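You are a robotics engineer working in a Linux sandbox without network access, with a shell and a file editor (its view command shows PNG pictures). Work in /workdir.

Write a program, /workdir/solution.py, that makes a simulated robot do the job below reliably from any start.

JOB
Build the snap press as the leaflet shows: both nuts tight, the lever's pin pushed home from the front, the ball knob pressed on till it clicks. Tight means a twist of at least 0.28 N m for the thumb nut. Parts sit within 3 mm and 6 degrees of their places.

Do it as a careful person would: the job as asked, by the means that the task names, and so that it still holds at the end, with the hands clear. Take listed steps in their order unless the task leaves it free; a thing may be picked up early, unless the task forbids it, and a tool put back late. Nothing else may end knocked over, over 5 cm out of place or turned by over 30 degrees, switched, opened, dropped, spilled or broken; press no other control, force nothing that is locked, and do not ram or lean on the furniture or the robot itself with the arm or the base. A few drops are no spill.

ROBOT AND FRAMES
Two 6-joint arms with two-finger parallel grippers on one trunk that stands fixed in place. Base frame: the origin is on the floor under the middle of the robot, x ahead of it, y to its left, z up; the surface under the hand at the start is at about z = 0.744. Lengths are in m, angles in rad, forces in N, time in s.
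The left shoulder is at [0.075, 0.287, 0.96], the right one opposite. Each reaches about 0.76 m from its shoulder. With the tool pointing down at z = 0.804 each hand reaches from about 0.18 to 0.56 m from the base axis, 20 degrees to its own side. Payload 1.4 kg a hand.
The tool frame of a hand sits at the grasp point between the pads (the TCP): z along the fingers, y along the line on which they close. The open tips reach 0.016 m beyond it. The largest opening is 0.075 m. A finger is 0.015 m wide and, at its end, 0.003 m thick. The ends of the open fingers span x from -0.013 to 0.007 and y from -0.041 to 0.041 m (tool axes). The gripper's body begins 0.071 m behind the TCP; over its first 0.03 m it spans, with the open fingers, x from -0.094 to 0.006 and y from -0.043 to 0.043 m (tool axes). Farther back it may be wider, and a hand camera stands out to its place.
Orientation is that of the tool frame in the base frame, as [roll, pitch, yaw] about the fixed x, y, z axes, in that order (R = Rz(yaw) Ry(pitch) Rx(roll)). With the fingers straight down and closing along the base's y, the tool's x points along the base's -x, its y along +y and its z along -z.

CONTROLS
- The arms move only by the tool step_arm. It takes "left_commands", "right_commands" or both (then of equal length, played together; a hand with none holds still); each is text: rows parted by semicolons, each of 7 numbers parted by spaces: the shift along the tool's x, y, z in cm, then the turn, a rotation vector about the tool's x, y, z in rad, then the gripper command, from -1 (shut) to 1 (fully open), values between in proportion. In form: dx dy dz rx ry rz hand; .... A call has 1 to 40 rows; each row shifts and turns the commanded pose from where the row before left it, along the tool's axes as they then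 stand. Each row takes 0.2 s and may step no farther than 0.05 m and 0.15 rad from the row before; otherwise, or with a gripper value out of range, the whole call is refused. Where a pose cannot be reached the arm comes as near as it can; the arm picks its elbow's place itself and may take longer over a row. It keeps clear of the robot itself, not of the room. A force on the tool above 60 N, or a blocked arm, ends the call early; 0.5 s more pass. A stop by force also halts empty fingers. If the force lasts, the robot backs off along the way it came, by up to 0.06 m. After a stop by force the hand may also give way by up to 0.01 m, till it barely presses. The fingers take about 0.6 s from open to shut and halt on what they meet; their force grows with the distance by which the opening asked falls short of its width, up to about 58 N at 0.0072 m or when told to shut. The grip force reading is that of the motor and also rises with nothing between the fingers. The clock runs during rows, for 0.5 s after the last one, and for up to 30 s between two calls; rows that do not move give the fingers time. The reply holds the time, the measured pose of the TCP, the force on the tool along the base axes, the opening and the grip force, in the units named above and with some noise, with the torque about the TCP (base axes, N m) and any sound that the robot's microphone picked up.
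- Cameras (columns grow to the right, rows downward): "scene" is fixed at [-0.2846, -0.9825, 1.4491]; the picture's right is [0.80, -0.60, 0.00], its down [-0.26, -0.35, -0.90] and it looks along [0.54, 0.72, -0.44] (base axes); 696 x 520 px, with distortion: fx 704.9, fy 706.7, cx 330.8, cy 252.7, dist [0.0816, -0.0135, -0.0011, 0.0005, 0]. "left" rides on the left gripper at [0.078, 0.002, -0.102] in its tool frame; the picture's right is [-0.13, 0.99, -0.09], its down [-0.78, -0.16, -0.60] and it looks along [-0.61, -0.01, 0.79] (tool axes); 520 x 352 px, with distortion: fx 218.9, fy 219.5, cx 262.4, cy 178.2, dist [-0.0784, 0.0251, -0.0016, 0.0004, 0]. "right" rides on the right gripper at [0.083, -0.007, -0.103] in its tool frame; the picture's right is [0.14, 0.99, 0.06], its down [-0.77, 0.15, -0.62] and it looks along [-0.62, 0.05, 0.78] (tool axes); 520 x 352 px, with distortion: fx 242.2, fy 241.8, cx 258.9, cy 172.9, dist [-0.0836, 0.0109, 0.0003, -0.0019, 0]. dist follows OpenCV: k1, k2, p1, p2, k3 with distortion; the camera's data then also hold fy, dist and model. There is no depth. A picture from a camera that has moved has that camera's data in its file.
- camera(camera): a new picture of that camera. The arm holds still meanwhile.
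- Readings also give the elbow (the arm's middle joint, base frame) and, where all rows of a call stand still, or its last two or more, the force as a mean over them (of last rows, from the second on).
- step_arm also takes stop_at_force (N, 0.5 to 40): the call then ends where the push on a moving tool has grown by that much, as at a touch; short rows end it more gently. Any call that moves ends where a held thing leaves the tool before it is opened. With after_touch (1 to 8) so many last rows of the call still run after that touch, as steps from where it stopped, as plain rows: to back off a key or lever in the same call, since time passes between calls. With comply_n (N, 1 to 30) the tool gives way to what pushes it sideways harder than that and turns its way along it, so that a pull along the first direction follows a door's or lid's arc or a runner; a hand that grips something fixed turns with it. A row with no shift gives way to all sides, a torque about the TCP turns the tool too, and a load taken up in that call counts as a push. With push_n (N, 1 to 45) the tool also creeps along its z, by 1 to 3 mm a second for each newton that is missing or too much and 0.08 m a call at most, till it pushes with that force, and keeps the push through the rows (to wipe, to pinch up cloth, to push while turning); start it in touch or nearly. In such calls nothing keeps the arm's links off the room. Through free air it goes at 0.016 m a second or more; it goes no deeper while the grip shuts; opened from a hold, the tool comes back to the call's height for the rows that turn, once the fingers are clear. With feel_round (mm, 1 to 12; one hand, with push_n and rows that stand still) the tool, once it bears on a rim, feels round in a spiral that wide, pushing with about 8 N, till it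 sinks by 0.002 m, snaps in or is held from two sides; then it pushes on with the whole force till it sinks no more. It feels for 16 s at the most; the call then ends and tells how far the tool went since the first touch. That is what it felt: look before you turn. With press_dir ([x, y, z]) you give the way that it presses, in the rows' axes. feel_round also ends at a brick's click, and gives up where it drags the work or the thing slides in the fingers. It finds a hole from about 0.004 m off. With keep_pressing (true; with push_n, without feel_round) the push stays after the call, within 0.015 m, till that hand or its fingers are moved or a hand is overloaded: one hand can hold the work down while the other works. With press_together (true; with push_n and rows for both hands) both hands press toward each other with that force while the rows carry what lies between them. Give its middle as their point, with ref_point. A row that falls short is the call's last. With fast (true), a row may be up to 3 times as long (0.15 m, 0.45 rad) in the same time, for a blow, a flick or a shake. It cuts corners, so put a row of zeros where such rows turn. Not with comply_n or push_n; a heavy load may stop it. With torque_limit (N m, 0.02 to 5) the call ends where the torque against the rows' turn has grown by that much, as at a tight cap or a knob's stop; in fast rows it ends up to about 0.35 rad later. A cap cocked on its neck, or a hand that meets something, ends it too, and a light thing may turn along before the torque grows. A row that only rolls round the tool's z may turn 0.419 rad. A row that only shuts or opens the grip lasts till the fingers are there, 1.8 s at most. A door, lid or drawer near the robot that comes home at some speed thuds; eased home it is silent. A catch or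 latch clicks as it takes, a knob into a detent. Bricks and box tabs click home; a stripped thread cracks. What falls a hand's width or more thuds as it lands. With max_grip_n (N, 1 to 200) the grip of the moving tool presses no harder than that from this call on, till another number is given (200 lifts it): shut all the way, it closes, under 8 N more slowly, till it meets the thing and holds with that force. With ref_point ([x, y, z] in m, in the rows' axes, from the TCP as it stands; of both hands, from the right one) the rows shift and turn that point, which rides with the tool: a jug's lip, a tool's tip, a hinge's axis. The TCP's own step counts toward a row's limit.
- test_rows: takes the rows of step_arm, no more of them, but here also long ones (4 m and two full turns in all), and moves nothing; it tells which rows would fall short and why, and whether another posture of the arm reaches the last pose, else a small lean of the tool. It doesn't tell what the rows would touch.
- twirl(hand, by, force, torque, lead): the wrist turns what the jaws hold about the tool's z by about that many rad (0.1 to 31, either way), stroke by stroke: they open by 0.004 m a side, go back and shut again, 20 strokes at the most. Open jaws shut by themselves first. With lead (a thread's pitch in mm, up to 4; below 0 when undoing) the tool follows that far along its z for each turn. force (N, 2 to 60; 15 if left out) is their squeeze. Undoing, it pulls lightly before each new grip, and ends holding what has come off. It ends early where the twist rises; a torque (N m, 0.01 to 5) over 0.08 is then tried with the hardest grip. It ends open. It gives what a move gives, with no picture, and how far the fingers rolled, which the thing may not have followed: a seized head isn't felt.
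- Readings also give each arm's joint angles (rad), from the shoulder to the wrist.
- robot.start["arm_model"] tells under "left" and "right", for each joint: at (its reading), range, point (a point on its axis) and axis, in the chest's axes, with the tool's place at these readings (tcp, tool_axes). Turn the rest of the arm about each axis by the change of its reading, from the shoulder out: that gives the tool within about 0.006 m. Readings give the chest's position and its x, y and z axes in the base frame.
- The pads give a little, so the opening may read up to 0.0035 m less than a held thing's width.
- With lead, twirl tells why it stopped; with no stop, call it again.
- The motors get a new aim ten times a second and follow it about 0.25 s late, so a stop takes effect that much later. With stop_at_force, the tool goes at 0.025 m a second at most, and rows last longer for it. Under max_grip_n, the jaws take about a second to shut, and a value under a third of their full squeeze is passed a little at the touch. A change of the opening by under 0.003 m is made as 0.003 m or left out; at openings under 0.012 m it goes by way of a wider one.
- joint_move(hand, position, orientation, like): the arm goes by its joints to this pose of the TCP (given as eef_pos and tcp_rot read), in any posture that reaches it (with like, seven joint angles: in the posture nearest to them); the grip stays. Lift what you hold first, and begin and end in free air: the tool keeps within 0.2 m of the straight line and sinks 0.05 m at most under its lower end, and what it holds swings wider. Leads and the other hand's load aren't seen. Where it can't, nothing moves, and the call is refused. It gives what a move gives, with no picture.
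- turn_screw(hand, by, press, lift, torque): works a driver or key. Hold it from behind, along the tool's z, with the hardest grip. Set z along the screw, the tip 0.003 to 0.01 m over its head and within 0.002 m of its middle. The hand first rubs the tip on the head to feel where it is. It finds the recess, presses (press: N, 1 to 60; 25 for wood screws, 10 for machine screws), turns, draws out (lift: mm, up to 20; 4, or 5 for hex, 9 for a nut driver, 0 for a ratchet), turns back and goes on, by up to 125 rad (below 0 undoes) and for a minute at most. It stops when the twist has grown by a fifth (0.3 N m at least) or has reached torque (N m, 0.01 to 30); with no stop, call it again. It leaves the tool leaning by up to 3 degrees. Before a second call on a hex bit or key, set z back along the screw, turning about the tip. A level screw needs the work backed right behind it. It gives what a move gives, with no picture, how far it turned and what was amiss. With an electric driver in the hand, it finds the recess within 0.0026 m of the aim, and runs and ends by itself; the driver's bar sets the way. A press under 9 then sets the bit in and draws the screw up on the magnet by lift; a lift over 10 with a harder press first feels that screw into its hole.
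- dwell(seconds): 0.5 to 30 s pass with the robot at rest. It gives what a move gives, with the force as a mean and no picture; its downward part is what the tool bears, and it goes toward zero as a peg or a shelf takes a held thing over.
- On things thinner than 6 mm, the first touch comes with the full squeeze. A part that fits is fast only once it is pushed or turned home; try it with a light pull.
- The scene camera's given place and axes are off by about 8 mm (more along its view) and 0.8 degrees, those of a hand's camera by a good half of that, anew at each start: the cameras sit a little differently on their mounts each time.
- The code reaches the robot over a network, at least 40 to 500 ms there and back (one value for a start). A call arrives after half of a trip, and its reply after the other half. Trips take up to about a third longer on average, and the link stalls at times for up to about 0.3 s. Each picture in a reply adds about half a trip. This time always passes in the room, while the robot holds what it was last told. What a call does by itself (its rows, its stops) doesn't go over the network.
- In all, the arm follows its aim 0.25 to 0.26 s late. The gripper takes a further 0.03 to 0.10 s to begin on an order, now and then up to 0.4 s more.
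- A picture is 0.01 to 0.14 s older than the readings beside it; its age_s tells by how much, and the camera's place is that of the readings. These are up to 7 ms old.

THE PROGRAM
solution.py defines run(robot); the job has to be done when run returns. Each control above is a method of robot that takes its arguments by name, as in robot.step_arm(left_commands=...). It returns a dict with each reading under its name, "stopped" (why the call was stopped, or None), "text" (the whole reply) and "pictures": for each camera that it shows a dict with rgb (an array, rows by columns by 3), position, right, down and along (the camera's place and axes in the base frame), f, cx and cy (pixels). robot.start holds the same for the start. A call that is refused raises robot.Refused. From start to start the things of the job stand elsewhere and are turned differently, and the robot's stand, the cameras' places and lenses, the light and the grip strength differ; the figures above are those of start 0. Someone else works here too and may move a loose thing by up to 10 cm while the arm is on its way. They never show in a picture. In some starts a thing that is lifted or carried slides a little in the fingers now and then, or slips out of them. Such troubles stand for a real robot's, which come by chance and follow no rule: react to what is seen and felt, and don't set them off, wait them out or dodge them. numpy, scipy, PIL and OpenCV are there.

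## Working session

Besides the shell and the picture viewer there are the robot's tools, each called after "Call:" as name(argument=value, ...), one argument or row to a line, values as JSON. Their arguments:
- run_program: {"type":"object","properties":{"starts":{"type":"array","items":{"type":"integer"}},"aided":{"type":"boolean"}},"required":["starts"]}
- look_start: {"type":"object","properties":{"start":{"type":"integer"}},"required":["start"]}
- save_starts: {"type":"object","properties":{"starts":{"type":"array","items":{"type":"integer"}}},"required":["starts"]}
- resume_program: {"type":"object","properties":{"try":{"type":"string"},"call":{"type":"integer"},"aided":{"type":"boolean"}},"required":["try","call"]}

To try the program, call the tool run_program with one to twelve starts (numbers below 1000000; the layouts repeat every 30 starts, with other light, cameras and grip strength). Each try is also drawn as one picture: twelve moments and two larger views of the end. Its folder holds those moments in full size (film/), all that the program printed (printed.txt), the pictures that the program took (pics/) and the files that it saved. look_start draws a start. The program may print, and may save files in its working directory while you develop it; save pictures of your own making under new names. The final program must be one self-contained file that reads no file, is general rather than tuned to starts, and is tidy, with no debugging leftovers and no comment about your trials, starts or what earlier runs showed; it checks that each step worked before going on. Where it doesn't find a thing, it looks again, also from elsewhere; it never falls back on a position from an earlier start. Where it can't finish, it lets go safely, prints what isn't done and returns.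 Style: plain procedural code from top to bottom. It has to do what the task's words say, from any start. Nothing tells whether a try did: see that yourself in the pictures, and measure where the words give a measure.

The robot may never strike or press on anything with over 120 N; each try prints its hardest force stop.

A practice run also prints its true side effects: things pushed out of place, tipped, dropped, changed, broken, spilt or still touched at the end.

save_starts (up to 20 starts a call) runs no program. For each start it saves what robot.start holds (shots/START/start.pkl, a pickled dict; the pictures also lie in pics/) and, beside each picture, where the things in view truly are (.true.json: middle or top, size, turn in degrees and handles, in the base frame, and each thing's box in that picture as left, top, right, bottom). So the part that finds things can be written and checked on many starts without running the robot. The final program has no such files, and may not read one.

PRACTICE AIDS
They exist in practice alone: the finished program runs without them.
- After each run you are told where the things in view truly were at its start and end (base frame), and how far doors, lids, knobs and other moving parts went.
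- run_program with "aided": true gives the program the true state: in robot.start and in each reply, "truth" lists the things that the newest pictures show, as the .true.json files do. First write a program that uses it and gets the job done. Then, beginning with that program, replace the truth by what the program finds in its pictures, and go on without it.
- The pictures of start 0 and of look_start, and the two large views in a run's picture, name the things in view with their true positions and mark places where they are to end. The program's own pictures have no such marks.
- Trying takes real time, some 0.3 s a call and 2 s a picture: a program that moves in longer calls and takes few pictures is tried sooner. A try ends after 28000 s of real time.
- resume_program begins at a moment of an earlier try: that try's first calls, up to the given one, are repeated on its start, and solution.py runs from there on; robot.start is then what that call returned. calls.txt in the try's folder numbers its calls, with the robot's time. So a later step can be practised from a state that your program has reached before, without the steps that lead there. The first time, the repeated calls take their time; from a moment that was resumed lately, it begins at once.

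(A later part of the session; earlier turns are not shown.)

```bash
cd /workdir; cat src/f_motion.py src/g_clear.py src/h_grasps.py
```

```text
# ---------------------------------------------------------------- moving
# A joint rests anywhere within its friction's play around its command. So commands lead the wanted
# angles by a bias and by that play, both of which are learnt from the moves made in free air.

WEIGHTS = {'die table': 0.5, 'fence': 0.8, 'guide bar': 1.6, 'ram': 0.4, 'head': 2.0, 'lever': 1.6}
STRIDE = np.array([0.08, 0.08, 0.08, 0.13, 0.13, 0.14])


class Trouble(Exception):
    """A step did not work."""


def foot_error(hand, frames):
    errors = arms[hand]['errors']
    step = errors[10:16] + errors[17:23] + np.zeros(frames.shape[:-2] + (6,))
    step[..., :3] += np.cross(errors[13:16], frames[..., :3, 3] - FOOT[hand])
    return step


def joints_wanted(hand, tool):
    """The joint readings at which the tool truly has this pose."""
    return joints_for(hand, nudged(tool, -foot_error(hand, tool))) - arms[hand]['to_joints'] @ arms[hand]['errors']


def check_holds():
    for name, thing in things.items():
        if thing['hand'] and arms[thing['hand']]['width'] < 0.004:
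            believe(name, frame_of(name), thing['size'], slopes_of(name), doubt_of(5, 5, 5, 5))
            thing['lost'] = True
            raise Trouble('the %s slipped out' % name)


def command(hand, aims, **options):
    """Sends commanded tool poses as rows."""
    arm, rows = arms[hand], []
    for aim in aims:
        step = difference(aim, arm['aim'])
        count = int(max(length(step[:3]) / 0.048, length(step[3:]) / 0.145)) + 1
        for _ in range(count):
            local = in_axes_of(arm['aim'])[:6, :6] @ step / count
            rows.append(' '.join('%.6f' % value for value in (*local[:3] * 100, *local[3:], 2 * arm['opening'] / OPEN - 1)))
            arm['aim'] = nudged(arm['aim'], step / count)
    for first in range(0, len(rows), 40):
        reply = state['robot'].step_arm(**{hand + '_commands': ';'.join(rows[first:first + 40])}, **options)
        take_readings(reply)
        if 'knob' in held_by(hand) and re.search('heard:.*(snap|click)', reply['text']):
            things['knob']['fast'] = True
        if reply['stopped'] or 'out of reach' in reply['text']:
            arm['aim'] = arm['read']
        check_holds()
        if arm['aim'] is arm['read']:
            return False
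    return True


def payload(hand, joints):
    """The joint torques that bear what a hand holds."""
    torques, tool = np.zeros(6), tool_at(hand, joints)
    for name in held_by(hand):
        middle = apply(tool @ things[name]['frame'], things[name]['shape']['middle'][None] * MM)[0]
        torques += WEIGHTS.get(name, 0) * (lever_arm(middle - tool[:3, 3]) @ jacobian(hand, joints))[2]
    return torques


def follow(hand, path, load=None):
    """Takes the joints through these angles, one set a row, while their extra torques rise to the load."""
    arm = arms[hand]
    heading = np.clip(np.diff(np.vstack([arm['joints'], path]), axis=0) / 0.001, -1, 1)
    loads = np.linspace(arm['load'], np.zeros(6) if load is None else load, len(path) + 1)[1:]
    aims = tool_at(hand, path + arm['bias'] + heading * FRICTION + (loads + payload(hand, path[-1])) / STIFFNESS)
    done = command(hand, [*aims, aims[-1]])
    if done and load is None and not arm['load'].any():
        arm['bias'] = np.clip(arm['bias'] + 0.2 * np.clip(path[-1] - arm['joints'], -0.01, 0.01), -0.02, 0.02)
    arm['load'] = loads[-1]
    return done


def glide(hand, tool, stride=0.012, load=None):
    """Moves the tool straight to a pose."""
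    start = arms[hand]['tool']
    steps = between(np.zeros(6), difference(tool, start), stride * np.array([1, 1, 1, 8, 8, 8]))
    return follow(hand, joints_wanted(hand, nudged(start, steps)), load)


def torques_for(hand, point, force, torque=(0, 0, 0)):
    arm = arms[hand]
    return np.r_[force, torque] @ lever_arm(point - arm['tool'][:3, 3]) @ jacobian(hand, arm['joints'])


def set_jaws(hand, opening):
    arms[hand]['opening'] = min(opening, OPEN)
    command(hand, [arms[hand]['aim']] * 3)


# ---------------------------------------------------------------- keeping clear
# The arm is a set of beads (x, y, z, radius), each in the frame of its link.


def beads(radius, xs, ys, zs):
    return np.transpose(grid(xs, ys, zs, radius)) * MM


FINGER_BEADS = np.vstack([beads(radius, np.linspace(far, near, count), 0.85 * radius, z) for z, far, near, radius, count in (
    (14, -4, 4, 2, 3), (10, -8, 4.5, 2.3, 3), (5, -12, 4, 2.8, 4), (-1, -16, 3.5, 3.3, 4), (-8, -21, 3, 4, 4),
    (-17, -26, 2, 5.5, 4), (-29, -32, 1, 8, 3), (-45, -40, -1, 12, 3), (-64, -82, -3, 13, 4))])
PALM_BEADS = np.vstack([beads(24, (-76, -44, -12), (-27, 0, 27), -84), beads(34, -44, 0, (-120, -150, -180))])
WRIST_BEADS = np.vstack([beads(44, 0, 0, 0), beads(36, (30, 74), 0, 40), beads(36, 74, 0, 64)])
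FOREARM_BEADS = np.vstack([beads(55, 0, 0, 0), beads(40, np.linspace(40, 200, 5), 0, 60)])
TRUNK = [solid for piece in (box((-200, 160), (-460, 460), (780, 895)), *[rod(66, (-70, 60), at / MM) for at in FOOT.values()])
         for solid in piece[0]]
TABLE_FRONT, WALL_BEHIND, WALL_LEFT = -0.19, 0.3, 0.495
FAR = 0.04
PARKED = {hand: joints_for(hand, shift(0.3, FOOT[hand][1] - 0.04, 1.03) @ pointing(-10)) for hand in HANDS}


def gripper_beads(hand, opening):
    """Centres in the tool's frame for each opening, and radii."""
    camera = apply(arms[hand]['mount'], -0.012 * EZ[None])[0]
    stalk = np.c_[np.linspace((-0.01, 0, -0.125), camera, 5), (0.012, 0.012, 0.012, 0.012, 0.021)]
    every = np.vstack([FINGER_BEADS, FINGER_BEADS * (1, -1, 1, 1), PALM_BEADS, stalk])
    side = np.repeat((0.5, -0.5, 0), (len(FINGER_BEADS), len(FINGER_BEADS), len(PALM_BEADS) + len(stalk)))
    return every[:, :3] + np.outer(opening, side)[..., None] * EY, every[:, 3]


def thing_beads(name, frames):
    rim = things[name]['shape']['rim'] * things[name]['size'] * MM
    return apply(frames, rim[:, :3]), rim[:, 3]


def held_by(hand):
    return [name for name, thing in things.items() if thing['hand'] == hand]


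def arm_beads(hand, joints, opening, without=()):
    frames = joint_frames(hand, joints + arms[hand]['to_joints'] @ arms[hand]['errors'])
    forearm, wrist, tool = [nudged(frames[k], foot_error(hand, frames[k])) for k in (2, 3, 6)]
    centres, radii = gripper_beads(hand, opening)
    groups = [(apply(tool, centres), radii), (apply(wrist, WRIST_BEADS[:, :3]), WRIST_BEADS[:, 3]),
              (apply(forearm, FOREARM_BEADS[:, :3]), FOREARM_BEADS[:, 3])]
    groups += [thing_beads(name, tool @ things[name]['frame']) for name in held_by(hand) if name not in without]
    return np.concatenate([group[0] for group in groups], 1), np.hstack([group[1] for group in groups])


def gaps_to_room(centres, radii, without=(), floor=True):
    """How far beads are from the table, the walls, the trunk and the things."""
    points, radii = centres.reshape(-1, 3), np.broadcast_to(radii, centres.shape[:-1]).ravel()
    x, y, z = apply(inverse(frame_of('base')), points).T
    gaps = np.minimum(z if floor else 1, np.minimum(WALL_BEHIND - x, WALL_LEFT - y))
    x, y, z = points.T.copy()
    near = x < 0.2 + radii
    gaps[near] = np.minimum(gaps[near], distance_to(TRUNK, points[near] / MM) * MM)
    for name in present():
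        if name not in without and not things[name]['hand']:
            form, frame, size = things[name]['shape'], frame_of(name), things[name]['size'] * MM
            corners = apply(frame, np.transpose(grid(*zip(form['low'], form['high']))) * size)
            low, high = corners.min(0) - FAR, corners.max(0) + FAR
            near = (y + radii > low[1]) & (y - radii < high[1]) & (x + radii > low[0]) & (x - radii < high[0]) & (z - radii < high[2])
            if near.any():
                gaps[near] = np.minimum(gaps[near], distance_to(form['solids'], apply(inverse(frame), points[near]) / size) * size)
    return np.minimum(gaps - radii, FAR).reshape(centres.shape[:-1])


def gaps_of(hand, joints, opening, without=(), beside=None):
    """The gap and the radius of each bead in each posture; beside are the other arm's postures."""
    centres, radii = arm_beads(hand, joints, opening, without)
    gaps, other = gaps_to_room(centres, radii, without), arms[OTHER[hand]]
    others, sizes = arm_beads(OTHER[hand], other['joints'][None] if beside is None else beside, other['width'], without)
    others, sizes = others.reshape(-1, 3), np.tile(sizes, len(others))
    near = ((centres > others.min(0) - 0.1) & (centres < others.max(0) + 0.1)).all(-1)
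    apart = np.ones(gaps.shape)
    apart[near] = np.hstack([(cdist(part, others) - 1.3 * sizes).min(1) for part in np.array_split(centres[near], near.sum() // 5000 + 1)])
    return np.minimum(gaps, apart - 1.3 * radii), radii


def within_reach(joints):
    joints = np.clip(joints, LOWEST + 0.05, HIGHEST - 0.05)
    bend = np.maximum(STRETCHED + 0.4 - joints[..., 2:3], 0)
    return joints + bend * (0, -0.5, 1, -0.5, 0, 0)


def between(start, end, stride):
    count = int(np.max(np.abs(end - start) / stride)) + 1
    return start + np.outer(np.arange(1, count + 1) / count, end - start)


def through(stops, stride):
    return np.vstack([between(a, b, stride) for a, b in zip(stops, stops[1:])])


def free_way(hand, goal):
    """Postures between which the joints can move straight, from the present one to the goal; or None."""
    arm = arms[hand]
    ends = np.array([arm['joints'], goal])
    tools, opening = tool_at(hand, ends), max(arm['width'], arm['opening'])
    needed = np.minimum(gaps_of(hand, ends, opening)[0].min(1), 0.012) - 0.001
    best, lowest = None, np.inf
    for attempt in range(400):
        if attempt >= 30 and lowest < 1000:
            break
        daring = min(attempt / 60, 1)
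        lifts = np.c_[RANDOM.normal(size=(2, 2)) * 0.06 * daring, RANDOM.uniform(0, 0.16, 2) * (attempt > 0)]
        stops = within_reach(joints_for(hand, pose(lifts) @ tools) + RANDOM.normal(size=(2, 6)) * (0, 0, 0, 0.3, 0.3, 0.3) * daring)
        stops = np.vstack([ends[0], stops, ends[1]]) if attempt else ends
        path = through(stops, STRIDE / 4)
        gaps = gaps_of(hand, path, opening)[0].min(1)
        from_ends = (np.abs(path[:, None] - ends) / STRIDE).max(2)
        lack = (np.minimum((needed + 0.004 * from_ends).min(1), 0.011) - gaps).max()
        cost = len(path) + 12 * ((1 - gaps / FAR) ** 2).sum() + (lack > 0) * 1000 * (1 + lack / MM)
        if cost < lowest and lack < 0.005:
            best, lowest = stops, cost
    return best


# ---------------------------------------------------------------- grasps

PAD = 0.01
ROUND = turn(EZ, np.arange(0, 360, 15))
TWO_WAYS = turn(EZ, [0, 180])
# For each kind: the turns that leave it as it is, and its pinches as (point in mm, closing axis, width, cost).
PINCHES = {
    'die table': (TWO_WAYS, [((0, y, 10), EX, 52, abs(y) / 60) for y in (0, 14, -14, 28, -28)]
                  + [((x, 28.2, z), EY, 27.5, z / 16) for x, z in ((0, 10.5), (3.5, 12), (-3.5, 12))]),
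    'lower die': (ROUND, [((0, 0, 9.5), EX, 22, 0), ((0, 0, 5), EX, 22, 0.5), ((0, 0, 12), EX, 22, 0.5), ((0, 0, -9), EX, 11.5, 1)]),
    'fence': (TWO_WAYS, [((0, y, 23), EX, 16, abs(y) / 60) for y in (0, 16, -16, 32, -32)]
              + [((0, y, 13.5), EZ, 27, 0.5) for y in (0, 25)]),
    'spring': (ROUND, [((0, 0, 36), EX, 20.4, 0), ((0, 0, 43), EX, 20.4, 0.3)]),
    'guide bar': (TWO_WAYS, [((0, y, z), EX, 30, abs(y) / 60 + z / 30) for y in (0, 20, -20, 40, -40) for z in (4, 10)]
                  + [((0, y, 6), EZ, 12, 1) for y in (18, -18)]),
    'ram': (ROUND, [((0, 0, 42), EX, 12, 0), ((0, 0, 54), EX, 12, 0.3), ((0, 3, 36), EX, 12, 0.6)]),
    'head': (pose()[None], [((0, y, z), EX, 30, abs(y + 5) / 60 + z / 60) for y in (-45, -25, -5, 15, 35) for z in (4, 10)]
             + [((0, -25, 46), EX, 24, 0.2)] + [((x, -25, 51), EY, 24, 0.2 + abs(x) / 20) for x in (0, 6, -6)]
             + [((0, y, 7), EZ, 14, 0.6) for y in (10, 30)]),
    'nut': (ROUND, [((0, 0, 10), EX, 28, 0)]),
    'lever': (turn(EY, [0, 180]), [((0, y, 0), axis, width, abs(y - 62) / 80) for y in (45, 62, 80, 98) for axis, width in ((EX, 10), (EZ, 18))]),
    'pin': (ROUND, [((0, 0, 9.5), EX, 17.5, 0), ((0, 0, 12.5), EX, 17.5, 0.5), ((0, 0, -17), EX, 7.6, 2)]),
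    'knob': (ROUND, [((0, 0, 11.5), EX, 33.2, 0), ((0, 0, 14), EX, 33.2, 0.4)]),
}
# For each part, in the leaflet's order: what it sits on, its place there, and the heights over
# that place (mm) at which it has to find an opening on its way down.
SEATS = {
    'die table': ('base', shift(z=17), (14,)),
    'lower die': ('base', shift(z=31), (13,)),
    'fence': ('base', shift(39, 0, 17), (18,)),
    'spring 1': ('base', shift(0, 70, 17), (110, 85)),
    'spring 2': ('base', shift(0, -70, 17), (110, 85)),
    'guide bar': ('base', shift(z=67), (60, 35)),
    'ram': ('guide bar', shift(z=12), (26,)),
    'head': ('base', shift(z=102), (39, 25)),
    'nut 1': ('base', shift(0, 70, 116), (11,)),
    'nut 2': ('base', shift(0, -70, 116), (11,)),
    'lever': ('head', pose(PIVOT), (20,)),
    'pin': ('head', pose(PIVOT) @ shift(x=-12) @ turn(EY, -90), (27,)),
    'knob': ('lever', shift(y=138) @ turn(EX, -90), (20,)),
}
ON_PEGS = {'lower die': 13, 'ram': 26, 'pin': 27, 'spring': 6, 'nut': 6}
NEVER_STAND = {'lower die': 68, 'ram': 94, 'pin': 90}
HINGE_HANDS = {'lever': 'left', 'pin': 'right'}
JAW_PLAY = 0.005
PASSING = 12
SWIVELS = (0, 10, -10, 20, -20, 30, -30, 45, -45, 55, -55)
SKEWS = {'die table': (SWIVELS, (0,)), 'fence': (SWIVELS, (0, 14, -14, 26, -26))}


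def fingers_clear(name, hand, tools, openings):
    """How far the open gripper keeps from a thing at these poses in its frame."""
    size = things[name]['size'] * MM
    centres, radii = gripper_beads(hand, openings)
    return (distance_to(things[name]['shape']['solids'], apply(tools, centres) / size) * size - radii).min(1)


def grasps_of(name, hand):
    """Tool poses in the thing's frame, with their widths and costs."""
    size = things[name]['size'] * MM
    symmetries, pinches = PINCHES[kind_of(name)]
    which, flip, tilt = grid(range(len(pinches)), (0,) if symmetries is ROUND else (0, 180), np.arange(0, 360, 7.5))
    points, axes, widths, costs = [np.array(column, float)[which] for column in zip(*pinches)]
    tools = pose(points * size, np.cross(EY, axes) * np.pi / 2) @ turn(EZ, flip) @ turn(EY, tilt) @ shift(z=-PAD)
    free = fingers_clear(name, hand, tools, widths * size + 2 * JAW_PLAY) > 0.001
    return tools[free], widths[free] * size, costs[free]


def backed_off(tools, distance):
    upward = EZ - tools[..., :3, 1] * tools[..., 2, 1:2]
    return pose(distance * unit(0.5 * upward - tools[..., :3, 2])) @ tools


def rest_posture(hand):
    return arms[hand]['joints'] if any(map(is_engaged, held_by(hand))) else PARKED[hand]


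def postures_meanwhile(hand, name):
    """Where an arm is while the other brings a part to its seat: at rest, or at the hinge with its other part."""
    for held in set(held_by(hand)) - {name}:
        return joints_wanted(hand, over_seat(held, np.outer((0, 0.03), EZ)))
    if name == 'lever' and hand == HINGE_HANDS['pin']:
        (costs,), (tools,) = costs_at('pin', hand, seat_of('pin')[None], np.zeros(3), *grasps_of('pin', hand)[:2])
        return joints_wanted(hand, tools[[costs.argmin()]])
    return rest_posture(hand)[None]


def cost_of(name, hand, tools, openings, lifts, beside=None):
    """How hard it is to reach tool poses with open fingers, and to raise the thing by lifts from there."""
    ease = np.minimum((0.3 - tools[:, 2, 2]) * 5, 1)
    beside = rest_posture(OTHER[hand])[None] if beside is None else beside
    stages = [tools, backed_off(tools, 0.035), pose(lifts) @ tools]
    possible = np.flatnonzero(ease > 0)
    for stage in stages:
        ease[possible] = np.minimum(ease[possible], room_to_move(joints_wanted(hand, stage[possible])) / 0.15)
        possible = np.flatnonzero(ease > 0)
    for stage in stages:
        for part in np.array_split(possible, len(possible) // 1500 + 1) if len(possible) else ():
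            gaps, radii = gaps_of(hand, joints_wanted(hand, stage[part]), openings[part], [name] + held_by(hand), beside)
            ease[part] = np.minimum(ease[part], (gaps / np.minimum(radii, 0.015)).min(1))
        possible = np.flatnonzero(ease > 0)
    facing = (tools[:, :2, 0] * unit(tools[:, :2, 3] - FOOT[hand][:2])).sum(1)
    return np.where(ease > 0, 0.5 / np.maximum(ease, 0.01) - 0.5 + 0.6 * (1 + tools[:, 2, 2]) + 0.1 * (1 + facing), np.inf)


def costs_at(name, hand, frames, rise, grasps, widths, beside=None):
    """The cost of each grasp with the thing at each frame, and the tool poses that go with it."""
    tools = (frames[:, None] @ PINCHES[kind_of(name)][0])[:, None] @ grasps[:, None]
    openings = np.broadcast_to(widths[:, None] + 2 * JAW_PLAY, tools.shape[:3])
    costs = cost_of(name, hand, tools.reshape(-1, 4, 4), openings.ravel(), rise, beside).reshape(tools.shape[:3])
    for tried in things[name]['tried']:
        costs += 1.5 * ((np.abs(tools - tried) * (1, 1, 1, 10)).max((-2, -1)) < 0.3)
    return costs.min(2), np.take_along_axis(tools, costs.argmin(2)[..., None, None, None], 2)[:, :, 0]


def seat_of(name):
    return placed(*SEATS[name][:2])


def leading_end(name):
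    return scaled(shift(z=things[name]['shape']['low'][2]), things[name]['size'])


def offset_of(name):
    """How far the leading end of a part is from its place, in the seat's axes."""
    return (inverse(seat_of(name) @ leading_end(name)) @ frame_of(name) @ leading_end(name))[:3, 3]


def is_engaged(name):
    """Whether a part has entered the opening that leads to its seat."""
    offset = offset_of(name)
    return length(offset[:2]) < 0.008 and -0.01 < offset[2] < SEATS[name][2][0] * MM and frame_of(name)[:3, 2] @ seat_of(name)[:3, 2] > 0.95


def costs_at_seat(name, hand, grasps, widths):
    seat, rise = seat_of(name), (SEATS[name][2][0] + 10) * MM
    costs, tools = costs_at(name, hand, seat[None], seat[:3, 2] * rise, grasps, widths, postures_meanwhile(OTHER[hand], name))
    return costs[0] + (0 if HINGE_HANDS.get(name, hand) == hand else np.inf), tools[0]


def lift_for(name):
    return EZ * (ON_PEGS.get(kind_of(name), 0) + 15) * MM * (not is_engaged(name))


def resting_places(name):
    """Frames in which the thing could be set down on a free part of the table."""
    kind, thing = kind_of(name), things[name]
    count = len(PINCHES[kind][0])
    x, y = grid(np.arange(-0.14, 0.15, 0.02), np.arange(-0.46, 0.45, 0.02))
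    x, y = x + RANDOM.uniform(-0.01, 0.01, len(x)), y + RANDOM.uniform(-0.01, 0.01, len(x))
    up, yaws = frame_of(name)[2, :3], turn(EZ, np.arange(0, 360, 30))
    if kind in NEVER_STAND:
        stances = list(yaws @ turn(EX, NEVER_STAND[kind]))
    else:
        stances = list(yaws[:12 if kind == 'lever' else -(-12 // count)])
        stances += list(yaws @ turn(EY, -90 * np.sign(up[0]))) * bool(abs(up[0]) > 0.8 and count < 3)
    places = []
    for rest in np.array(stances) @ pose(-thing['shape']['middle'] * MM):
        frames = frame_of('base') @ shift(x, y, -thing_beads(name, rest)[0][:, 2].min()) @ rest
        centres, radii = thing_beads(name, frames)
        room = np.minimum(gaps_to_room(centres, radii, [name], floor=False), apply(inverse(frame_of('base')), centres)[..., 0] - TABLE_FRONT).min(1)
        reach = np.sort([length(frames[:, :2, 3] - at[:2]) for at in FOOT.values()], 0)
        merit = np.where(room > 0.012, 8 * room - np.abs(reach[0] - 0.38) - 0.5 * np.abs(reach[1] - 0.38), -1)
        places += list(frames[best_apart(merit, np.c_[x, y] / 0.06, 8 if len(stances) == 1 else 3)])
    return np.array(places).reshape(-1, 4, 4)


def onward_costs(name, regrasp, aside=False):
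    """For each hand its grasps, their widths and what it costs to reach the seat with them; also
    resting places and what it costs to reach the seat from these."""
    options, places = {}, resting_places(name) if regrasp else np.zeros((0, 4, 4))
    for hand in HANDS:
        grasps, widths, costs = grasps_of(name, hand)
        if set(held_by(hand)) <= {name}:
            options[hand] = dict(grasps=grasps, widths=widths, own=costs, onward=2 * (costs + costs_at_seat(name, hand, grasps, widths)[0]))
    from_place = np.full(len(places), np.inf)
    if len(places):
        at_place = {hand: costs_at(name, hand, places, 0.02 * EZ, option['grasps'], option['widths'])[0] for hand, option in options.items()}
        for toll in (0, 0, np.inf if aside else 0):
            from_place = 2 + np.min([(at_place[hand] + option['onward']).min(1) for hand, option in options.items()], 0)
            for hand, option in options.items():
                option['onward'] = np.minimum(option['onward'] + toll, option['own'] + (at_place[hand] + from_place[:, None]).min(0))
    return options, places, from_place


def first_hold(name, hand, option, swivels=(0,), leans=(0,)):
    """A hand's best hold on a thing where it lies. Fingers that come askew turn the thing into line as they shut."""
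    frame, symmetries = frame_of(name), PINCHES[kind_of(name)][0]
    which, turned, swivel, lean = grid(range(len(option['grasps'])), range(len(symmetries)), swivels, leans)
    grasps, widths, skew = symmetries[turned] @ option['grasps'][which], option['widths'][which], np.hypot(swivel, lean) * DEG
    tools = frame @ grasps @ shift(z=PAD)
    turns = (np.outer(swivel, EZ) + lean[:, None] * np.cross(tools[:, :3, 1], EZ)) * DEG
    tools = nudged(tools, np.c_[0 * turns, turns]) @ shift(z=-PAD)
    openings = np.minimum((widths + 2 * JAW_PLAY + 0.02 * np.sin(skew)) / np.cos(skew), OPEN)
    deeper = shift(z=widths / 2 * np.tan(np.abs(lean) * DEG))
    tools, grasps = tools @ deeper, grasps @ deeper
    costs = cost_of(name, hand, tools, openings, lift_for(name)) + option['onward'][which] + 6 * skew
    for best in np.argsort(costs):
        entry = inverse(frame) @ tools[best]
        swung = gaps_to_room(*thing_beads(name, np.array([frame, tools[best] @ inverse(grasps[best])])), [name], floor=False).min(1)
        if not skew[best] or np.isinf(costs[best]) or fingers_clear(name, hand, entry, openings[best]) > 0.0015 and swung[1] > min(swung[0], 0.002):
            return dict(cost=costs[best], hand=hand, grasp=grasps[best], width=widths[best], entry=entry, opening=openings[best])


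def choose_grasp(name, aside=False):
    """The hold that best begins a thing's way to its seat; aside, that way leads by a resting place."""
    for regrasp in (aside, True):
        options = onward_costs(name, regrasp, aside)[0]
        options, skews = (with_passing(options), SKEWS.get(name, ())) if regrasp else (options, ())
        hold = min((first_hold(name, hand, option, *skews) for hand, option in options.items()), key=lambda hold: hold['cost'])
        if hold['cost'] < 3 or regrasp:
            return hold


def with_passing(options):
    """The options if the part may also be passed to the other hand in the air."""
    rest = {hand: min(options[hand]['onward'].min(), 6) if hand in options else 6 for hand in HANDS}
    return {hand: dict(option, onward=np.minimum(option['onward'], PASSING + option['own'] + rest[OTHER[hand]]))
            for hand, option in options.items()}


def meeting(name):
    """The posture in which a held part is best offered to the other hand, and that hand's hold on it."""
    giver, held, count = things[name]['hand'], things[name]['frame'], 40000
    taker, symmetries = OTHER[giver], PINCHES[kind_of(name)][0]
    option = with_passing(onward_costs(name, True)[0])[taker]
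    which, turned = grid(range(len(option['grasps'])), range(len(symmetries)))
    grasps, widths = symmetries[turned] @ option['grasps'][which], option['widths'][which]
    ((fingers,), radii), (others, _) = gripper_beads(giver, arms[giver]['width'] + JAW_PLAY), gripper_beads(taker, widths + 3 * JAW_PLAY)
    apart = np.array([(cdist(centres, fingers) - radii - radii[:, None]).min() for centres in apply(held @ grasps, others)])
    costs = np.where(apart > 0.002, option['onward'][which] + 0.02 / np.clip(apart, 0.002, 0.015), 1000)
    picks = RANDOM.choice(np.argsort(costs)[:max((costs < 1000).sum(), 1)], count)
    given = pose(RANDOM.uniform((0.28, -0.1, 0.95), (0.46, 0.1, 1.15), (count, 3)))
    given = given @ pointing(*RANDOM.uniform((-120, 0, -110), (120, 105, 110), (count, 3)).T)
    taken = given @ held @ grasps[picks]
    offers, takes = [joints_wanted(hand, np.stack([tools, backed_off(tools, 0.035)], 1)) for hand, tools in ((giver, given), (taker, taken))]
    room = np.minimum(room_to_move(offers), room_to_move(takes)).min(1)
    costs = np.where(room > 0.05, costs[picks] + 0.3 / np.clip(room, 0.05, 0.4), 1000)
    for k in np.argsort(costs)[:min((costs < 1000).sum(), 400)]:
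        hold = dict(hand=taker, grasp=grasps[picks[k]], entry=grasps[picks[k]], width=widths[picks[k]], opening=widths[picks[k]] + 3 * JAW_PLAY)
        gaps, sizes = gaps_of(taker, takes[k], hold['opening'], [name], offers[k])
        if (gaps > 0.5 * sizes - 0.003).all() and gaps_to_room(*arm_beads(giver, offers[k], arms[giver]['width'])).min() > 0.02:
            print('meeting', name, giver, costs[k].round(1), option['onward'][which][picks[k]].round(1), (apart[picks[k]] * 1000).round(1), room[k].round(2))
            return offers[k, 0], hold
    return None, None
```

```bash
cd /workdir; cat src/i_looking.py src/j_handling.py
```

```text
# ---------------------------------------------------------------- looking

ROUGH = ('leaflet', 'parts board', 'other board')
FAINT = ('spring', 'nut')
VIEWS = {'left': ((-0.07, 0.17, 0), (-0.05, 0.31, 0), (0.04, 0.33, 20)), 'right': ((-0.05, -0.22, 0), (0.04, -0.31, 20), (-0.03, -0.42, 8))}


def go(hand, joints):
    stops = free_way(hand, joints)
    if stops is None:
        raise Trouble('the %s arm finds no free way' % hand)
    if not follow(hand, through(stops, STRIDE)):
        raise Trouble('the %s arm was stopped' % hand)


def park(hand):
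    if np.abs(arms[hand]['joints'] - rest_posture(hand)).max() > 0.1:
        go(hand, PARKED[hand])


def look(hand, names=None):
    """Takes a picture and fits things to it."""
    shot = develop(hand, state['robot'].camera(camera=hand)['pictures'][hand])
    if not held_by(hand):
        fit_fingers(shot)
    refit([shot], names)
    return shot


def refit(shots, names=None):
    now = state['readings']
    for shot in shots:
        take_readings(shot['readings'])
        shot['grippers'] = gripper_solids('left') + gripper_solids('right')
        shot['camera'] = camera_frame(shot['hand'])
        for name in sorted(present() if names is None else names, key=lambda name: not is_anchor(shot, name)):
            if kind_of(name) not in ROUGH and shot['seen'].get(name, 0) <= 0.4:
                if (fit_thing(shot, name) or 1) <= 0.4 and is_anchor(shot, name):
                    slots = arms[shot['hand']]['slots'][PLAY]
                    state['spread'][slots, slots] += np.square([0.003] + [0.002] * 3 + [0.008] * 3)
                    fit_thing(shot, name)
    take_readings(now)


def viewpoint(hand, points, nearest, unlike=(), without=(), beside=None, steepness=-1):
    """A posture from which the camera sees the points well, and from another side than the cameras in unlike."""
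    arm, centre, count = arms[hand], points.mean(0), 2500
    tools = pointing(*RANDOM.uniform((-110, -10, -60), (110, 70, 60), (count, 3)).T)
    distances = nearest + RANDOM.uniform(0, 0.4, count) ** 2
    rays = unit(RANDOM.uniform((-0.7, -0.45, 1), (0.7, -0.1, 1), (count, 3))) * distances[:, None]
    tools = pose(centre) @ tools @ pose(-apply(arm['mount'], rays))
    joints, eyes = joints_wanted(hand, tools), (tools @ arm['mount'])[:, :3, 3]
    merit = (room_to_move(joints) > 0.08) / distances / (6 + length(joints - arm['joints']))
    merit *= ramp(unit(eyes - centre)[:, 2], steepness - 0.45, steepness)
    for camera in unlike:
        merit *= length(np.cross(unit(eyes - centre), unit(camera[:3, 3] - centre)))
    merit[merit > 0] *= ramp(gaps_of(hand, joints[merit > 0], arm['opening'], beside=beside)[0].min(1), 0.018, 0.03)
    best = np.argsort(-merit)[:40]
    bodies = all_bodies(without) + gripper_solids(OTHER[hand])
    merit = merit[best] * [0.1 + np.mean(depth_behind(eyes[k], points, bodies, 2) < 0.003) for k in best]
    return joints[best[merit.argmax()]] if merit.max() > 0 else None


def free_hands(spot):
    return sorted((hand for hand in HANDS if not held_by(hand)), key=lambda hand: length(spot - FOOT[hand]))


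def look_at(name, points, distance, shots, steepness):
    """Adds a picture of where a part may be, from another side than the last ones."""
    for hand in free_hands(points[0]):
        park(OTHER[hand])
        arms[hand]['opening'] = OPEN
        view = viewpoint(hand, points, distance, [shot['camera'] for shot in shots[-2:]], [name], steepness=steepness)
        if view is not None:
            go(hand, view)
            shots.append(look(hand, [other for other in present() if other != name]))
            return True
    return False


def look_from(hand, x, y, pitch):
    """A view from high up, given from the middle of the base."""
    place = np.maximum(frame_of('base')[:2, 3] + (x, y), (0.25, -1))
    heading = np.arctan2(*(place - FOOT[hand][:2])[::-1]) / DEG
    go(hand, within_reach(joints_for(hand, shift(*place, table_height() + 0.2) @ pointing(heading / 3, pitch))))
    return look(hand)


def meet_base(hand):
    """Looks for the base from the start, then from further places."""
    side, shots = np.sign(FOOT[hand][1]), []
    arms[hand]['opening'] = OPEN
    for x, y in ((0.31, 0.11), (0.36, 0.1), (0.33, 0.17), (0.27, 0.1), (0.38, 0.13)):
        goal = joints_for(hand, shift(x, 0.03 + side * y, 0.98) @ pointing(-side * 15, 12))
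        follow(hand, between(arms[hand]['joints'], goal, STRIDE))
        shots.append(look(hand, []))
        if len(shots) > 1 and find_base(hand, shots[-2:]):
            refit(shots)
            return shots
    raise Trouble('the base is not to be seen')


def home_of(name):
    """Where to search for a part that stands in the rack or on the peg board."""
    board, height = ('peg board', 24) if kind_of(name) in ('spring', 'nut') else ('rack', 36)
    middle = frame_of(board)[:2, 3] - frame_of('base')[:2, 3]
    half = np.abs(frame_of(board)[:2, 1]) * (SHAPES[board]['high'][1] - 22) * MM + 0.005
    return dict(low=middle - half, high=middle + half, height=height, yaws=[0])


def survey():
    left, right = meet_base('left'), meet_base('right')
    ahead = (-6, -2, 2, 6)
    left += [look_from('left', *view) for view in VIEWS['left']]
    right += [look_from('right', *view) for view in VIEWS['right']]
    refit(left + right)
    find('leaflet 1', left + right, (0.06, -0.12), (0.18, 0.06), yaws=ahead)
    find('leaflet 2', left + right, (0, -0.76), (0.2, -0.62), yaws=ahead)
    for name in ('spring 1', 'spring 2'):
        find(name, right, (-0.14, -0.45), (0.06, -0.1), height=24, yaws=[0])
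    middle = (frame_of('spring 1') + frame_of('spring 2'))[:2, 3] / 2 - frame_of('base')[:2, 3]
    find('peg board', right, middle - (0.02, 0.05), middle + (0.02, 0.05))
    find('rack', right, (-0.02, -0.4), (0.15, -0.15))
    for name in ('nut 1', 'nut 2', 'lower die', 'ram', 'pin'):
        find(name, right, **home_of(name))
    find('parts board', left, (-0.15, 0.12), (0.1, 0.42))
    find('other board', right, (-0.18, -0.65), (0.08, -0.38))
    refit(left + right)
    for name in ('head', 'guide bar', 'lever', 'die table'):
        find(name, left, (-0.2, -0.1 * (name == 'head')), (0.3, 0.5))
        confirm(name, left)
    for name in ('fence', 'knob'):
        find(name, right, (-0.2, -0.55), (0.3, 0))
        confirm(name, right)


def stands_free(name):
    points = apply(frame_of(name), things[name]['shape']['inside'] * things[name]['size'] * MM)
    return np.mean(gaps_to_room(points, 0, [name, 'parts board']) > 0) > 0.6


def confirm(name, shots, least=0.44):
    """Whether the pictures show a thing where it is believed to be; if not, it counts as lost."""
    for shot in shots:
        shot['seen'].pop(name, None)
    refit(shots, [name])
    shares = [shot['seen'][name] for shot in shots if name in shot['seen']]
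    things[name]['lost'] = not shares or max(shares) + np.mean(shares) < 2 * least or not (is_engaged(name) or stands_free(name))
    print('confirm', name, np.round(shares, 2), rel(name).round(1))
    return not things[name]['lost']


def find_in_seat(name, shots):
    """Looks whether a part is in its seat or on the way down to it."""
    support, place, mouths = SEATS[name]
    places = place @ shift(z=np.arange(-1, mouths[0], 0.5))
    things[name]['lost'] = True
    for shot in shots:
        prepare_search(shot, things[name]['shape']['colour'])
    merit = likeness(kind_of(name), shots, placed(support, places), things[name]['size'], 1.3, 300)
    believe_on(name, support, places[merit.argmax()], np.abs(in_axes_of(place).T @ doubt_of(0.5, 1.5, 2, 1)))
    return confirm(name, shots, 0.3 if kind_of(name) in FAINT else 0.42)


def find_near(name, shots, spot, reach):
    """Keeps the best of several searches round a spot, if a picture from a new side bears it out."""
    middle, found = spot[:2] - frame_of('base')[:2, 3], []
    searches = [dict(low=middle - reach, high=middle + reach, tumbled=k > 1) for k in range(5)]
    for options in searches + [home_of(name)] * (kind_of(name) in ON_PEGS):
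        merit = find(name, shots[-7:], **options) * (0.9 if options.get('tumbled') else 1)
        found.append((merit * stands_free(name), dict(things[name]), state['spread'].copy()))
    merit, thing, state['spread'] = max(found, key=lambda entry: entry[0])
    things[name].update(thing, lost=merit < 0.07)
    print('find_near', name, np.round([entry[0] for entry in found], 2), frame_of(name)[:3, 3], frame_of(name)[2, :3])
    if name in present() and confirm(name, shots) and look_at(name, thing_beads(name, frame_of(name))[0], 0.16, shots, 0.8):
        confirm(name, shots[-1:])
    return name in present()


def seek(name):
    """Finds a part that is not where it was thought to be: from nearby, else all over the table."""
    spot, shots = np.r_[frame_of(name)[:2, 3], table_height() + 0.03], []
    at_seat = length((frame_of(name) - seat_of(name))[:2, 3]) < 0.04 and things[SEATS[name][0]]['built']
    for distance in (0.18, 0.22, 0.3, 0.34):
        look_at(name, (seat_of(name)[:3, 3] if at_seat else spot)[None], distance, shots, 0.6 if at_seat else 0.85)
        if len(shots) > 1 and (at_seat and find_in_seat(name, shots) or find_near(name, shots, spot, 0.65 * distance)):
            return
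    for hand in free_hands(spot):
        park(OTHER[hand])
        shots += [look_from(hand, *view) for view in VIEWS[hand]]
        if find_near(name, shots, frame_of('base')[:3, 3] + (0.05, 0.8 * FOOT[hand][1], 0), np.array([0.25, 0.33])):
            return
    things[name]['frame'] = pose(spot)


# ---------------------------------------------------------------- taking and setting down

LEVER_PLAY = doubt_of(0, 0, 1.5, 1.5)
DRAWN_BY = {'die table': [(0, 0, 10)], 'fence': [(0, 28, 27), (0, -28, 27)]}


def approach(name, hand, grasp, opening):
    """Brings the fingers to a thing, looking on the way whether it is still there."""
    arm, loose = arms[hand], not things[name]['hand']
    if loose:
        park(OTHER[hand])
    for distance, wider, least in ((0.09, 0.02, 0.4), (0.035, 0, 0.35), (0.005, 0, 0.25)):
        arm['opening'] = min(opening + wider, OPEN)
        tool = backed_off(frame_of(name) @ grasp, distance)
        if distance > 0.01:
            go(hand, within_reach(joints_wanted(hand, tool)) if distance > 0.05 else joints_wanted(hand, tool))
        else:
            glide(hand, backed_off(tool, 0.017), 0.006)
            glide(hand, tool, 0.006)
        if look(hand)['seen'].get(name, 1) <= least - 0.08 * (kind_of(name) in FAINT):
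            things[name]['lost'] = loose
            glide(hand, backed_off(arm['tool'], max(0.035 - distance, 0)), 0.008)
            raise Trouble('the %s is not where it was' % name)
    for _ in range(3):
        if length((frame_of(name) @ grasp - arm['tool'])[:3, 3]) > 0.002:
            glide(hand, frame_of(name) @ grasp, 0.003)


def withdraw(hand, opening):
    set_jaws(hand, opening)
    glide(hand, backed_off(arms[hand]['tool'], 0.035), 0.008)


def grip(name, hold):
    hand, grasp, width = hold['hand'], hold['grasp'], hold['width']
    arm, thing = arms[hand], things[name]
    set_jaws(hand, 0)
    print('grip', name, hand, 'w %.1f %.1f s %.3f' % (width * 1000, arm['width'] * 1000, things[name]['size']), ((frame_of(name) @ hold['entry'] - arm['tool'])[:3, 3] * 1000).round(1))
    if not -0.004 < arm['width'] - width < 0.002:
        withdraw(hand, hold['opening'])
        thing['lost'] = not thing['hand']
        raise Trouble('the fingers missed the ' + name)
    if name == 'die table' and abs(arm['width'] - 0.052 * thing['size']) < 0.002:
        fuse(slopes_of(name)[6:], np.log([(arm['width'] + 0.00085) / 0.052 / thing['size']]), 0.002)
    slopes = tool_slopes(hand, frame_of(name)[:3, 3])
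    slopes[:6], slopes[6] = 0, slopes_of(name)[6]
    miss = difference(inverse(arm['tool']) @ frame_of(name) @ hold['entry'], pose()) * (1, 0, 1, 0, 1, 0)
    believe(name, arm['tool'] @ nudged(pose(), miss) @ inverse(grasp), thing['size'], slopes, np.array([1, 0.4, 1, 10, 20, 10, 0]) * MM, hand)


def watch(name, hands):
    """Looks how a held thing sits in the fingers and by the press."""
    built = [other for other in SEATS if things[other]['built']]
    loosen(name, doubt_of(0.05, 0.05, 0.1, 0.1))
    if name == 'knob':
        loosen('lever', LEVER_PLAY)
    for hand in hands:
        shot = look(hand, ['base'] + built + [name])
        for slide in (0.003, 0.008):
            if shot['seen'].get(name, 1) <= 0.4 and hand == things[name]['hand']:
                loosen(name, slide * np.array([1, 0.1, 1, 4, 25, 4, 0]))
                refit([shot], [name])
                print('slid?', name, shot['seen'][name])


def pick_up(name, hold):
    hand = hold['hand']
    print('pick', name, hand, round(hold['cost'], 1), 'skew %.0f' % (length(difference(hold['entry'], hold['grasp'])[3:]) / DEG))
    if np.isinf(hold['cost']):
        raise Trouble('no grasp reaches the ' + name)
    approach(name, hand, hold['entry'], hold['opening'])
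    lift, things[name]['taken from'] = lift_for(name), frame_of(name)
    grip(name, hold)
    glide(hand, pose(lift) @ arms[hand]['tool'], 0.005, np.zeros(6))
    watch(name, [hand])


def let_go(name, hands):
    """Opens the hand and draws it back; gives what the hands see then."""
    hand = things[name]['hand']
    believe(name, frame_of(name), things[name]['size'], slopes_of(name), doubt_of(1, 1, 1.5, 1.5))
    glide(hand, arms[hand]['tool'], load=np.zeros(6))
    withdraw(hand, arms[hand]['width'] + 2 * JAW_PLAY)
    return [look(hand, [other for other in present() if other != name]) for hand in hands]


def put_down(name, frame):
    hand = things[name]['hand']
    park(OTHER[hand])
    go(hand, joints_wanted(hand, tool_for(name, shift(z=0.02) @ frame)))
    watch(name, [hand])
    for height in (0.008, -0.003):
        glide(hand, tool_for(name, shift(z=height) @ frame), 0.004, np.zeros(6))
    shots = let_go(name, [hand])
    believe(name, frame, things[name]['size'], slopes_of('base', frame[:3, 3]), doubt_of(3, 0.5, 1, 3))
    confirm(name, shots)


def tool_for(name, frame):
    return frame @ inverse(things[name]['frame'])


def set_aside(name, limit=np.inf):
    """Sets a held part down where it is best taken up again, unless that costs more than a limit."""
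    hand, choices = things[name]['hand'], [(1000, things[name]['taken from'])]
    if is_engaged(name):
        draw_back(name)
    for enough in (4, 5, 7, 10, 30):
        _, places, onward = onward_costs(name, True)
        costs, tools = costs_at(name, hand, places, 0.02 * EZ, inverse(things[name]['frame'])[None], np.array([arms[hand]['width']]))
        choices += zip(costs[:, 0] + np.minimum(onward, 100), tools[:, 0] @ things[name]['frame'])
        cost, frame = min(choices, key=lambda choice: choice[0])
        if cost < enough:
            break
    print('aside', name, round(cost, 1))
    if cost < limit:
        put_down(name, frame)
    return cost < limit


def empty_hands(keep):
    for name in reversed(SEATS):
        if things[name]['hand'] and name not in keep:
            set_aside(name)


def hand_over(name):
    """Passes a held part to the other hand, if they can meet."""
    giver = things[name]['hand']
    empty_hands([name])
    offer, hold = meeting(name)
    if hold:
        park(hold['hand'])
        go(giver, offer)
        watch(name, [giver])
        approach(name, hold['hand'], hold['entry'], hold['opening'])
        grip(name, hold)
        withdraw(giver, arms[giver]['width'] + 2 * JAW_PLAY)
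        watch(name, [hold['hand'], giver])
    return bool(hold)


def ready_for_seat(name, good):
    """Whether the held thing can reach its seat; if not, it is set down or handed over for a better grasp."""
    hand = things[name]['hand']
    (cost,), (tool,) = costs_at_seat(name, hand, inverse(things[name]['frame'])[None], np.array([arms[hand]['width']]))
    print('carry', name, round(cost, 1))
    if cost > good and (set_aside(name, min(2 * cost, PASSING)) or 2 * cost > PASSING and (hand_over(name) or set_aside(name, 2 * cost))):
        return False
    things[name]['frame'] = inverse(tool) @ seat_of(name)
    return True


def draw_near(name):
    """Draws a part that no grasp reaches towards the robot, with the shut fingertips in one of its holes."""
    frame, count = frame_of(name), 4000
    hand = min(HANDS, key=lambda hand: length(frame[:3, 3] - FOOT[hand]))
    outward = unit((frame[:3, 3] - FOOT[hand]) * (1, 1, 0))
    yaws, pitches, rolls, swerves, spans = RANDOM.uniform((-50, 15, -100, -70, 0.02), (50, 70, 100, 70, 0.08), (count, 5)).T
    holes = apply(frame, np.array(DRAWN_BY[name]) * things[name]['size'] * MM)
    tools = pointing(np.arctan2(outward[1], outward[0]) / DEG + yaws, pitches, rolls)
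    tools = pose(RANDOM.choice(holes, count)) @ tools @ shift(-0.005 * np.cos(rolls * DEG), 0, -0.016)
    pulls = apply(turn(EZ, swerves), -outward[None])[:, 0] * spans[:, None]
    costs = cost_of(name, hand, tools, np.zeros(count), pulls) + np.abs(rolls) / 100 + 40 * pulls @ outward
    costs[np.abs(pulls @ frame[:3, 0]) > (0.25 if name == 'fence' else 1) * spans] = np.inf
    room = [gaps_to_room(*thing_beads(name, pose(pulls * part) @ frame), [name], floor=False).min(1) for part in (0, 0.5, 1)]
    costs[np.minimum(*room[1:]) < np.minimum(room[0], 0.012)] = np.inf
    best = costs.argmin()
    print('draw', name, round(costs[best], 1), np.round([yaws[best], pitches[best], rolls[best]]), (pulls[best] * 1000).round())
    if np.isfinite(costs[best]):
        approach(name, hand, inverse(frame) @ shift(z=0.006) @ tools[best], 0)
        start = frame_of(name) @ inverse(frame) @ tools[best]
        for part in (0, 0.5, 1):
            glide(hand, pose(part * pulls[best]) @ start, 0.004, torques_for(hand, start[:3, 3], -2.5 * EZ))
        glide(hand, shift(z=0.03) @ arms[hand]['tool'], 0.006, np.zeros(6))
        things[name].update(frame=pose(pulls[best]) @ frame, lost=True)


def gap_between(name, frames, other):
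    (centres, radii), size = thing_beads(name, frames), things[other]['size'] * MM
    return (distance_to(things[other]['shape']['solids'], apply(inverse(frame_of(other)), centres) / size) * size - radii).min()


def clear_around(name, margin):
    """Sets aside the parts that lie on the base, or nearer than a margin to the way by which a part is lifted."""
    for other in SEATS:
        if other != name and other in present() and not things[other]['built'] and not things[other]['hand'] and not is_engaged(other):
            lifted = shift(z=np.arange(4, 21, 4) * MM) @ frame_of(name)
            on_base = gap_between(other, shift(z=-0.005) @ frame_of(other), 'base') < -0.0015
            if on_base or gap_between(name, lifted, other) < margin and kind_of(other) not in ON_PEGS:
                hold = hold_for(other, aside=True)
                if hold['cost'] < 30:
                    pick_up(other, hold)
                    set_aside(other)


def hold_for(name, aside=False):
    """Finds a good hold on a part; failing that, looks closer, makes room round the part and draws it nearer."""
    for remedy in range(6):
        if remedy == 2:
            empty_hands([])
        if things[name]['lost'] or remedy == 1:
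            seek(name)
        if things[name]['lost']:
            empty_hands([])
            raise Trouble('the %s is not to be seen' % name)
        if not aside and not is_engaged(name):
            clear_around(name, 0.04 if remedy == 2 else -0.001)
        hold = choose_grasp(name, aside)
        far = name in DRAWN_BY and min(length(frame_of(name)[:2, 3] - at[:2]) for at in FOOT.values()) > 0.54
        if hold['cost'] < (30 if remedy > 3 or remedy and not far else 8):
            break
        if 2 <= remedy < 5 and far:
            draw_near(name)
    return hold


def take(name):
    """Gets a part into a hand in such a way that it can go to its seat."""
    for good in (2.5, 4, 5, 7, 12, 30):
        if not things[name]['hand']:
            pick_up(name, hold_for(name))
        if is_engaged(name) or ready_for_seat(name, good):
            return
    raise Trouble('the %s does not come to hand' % name)
```

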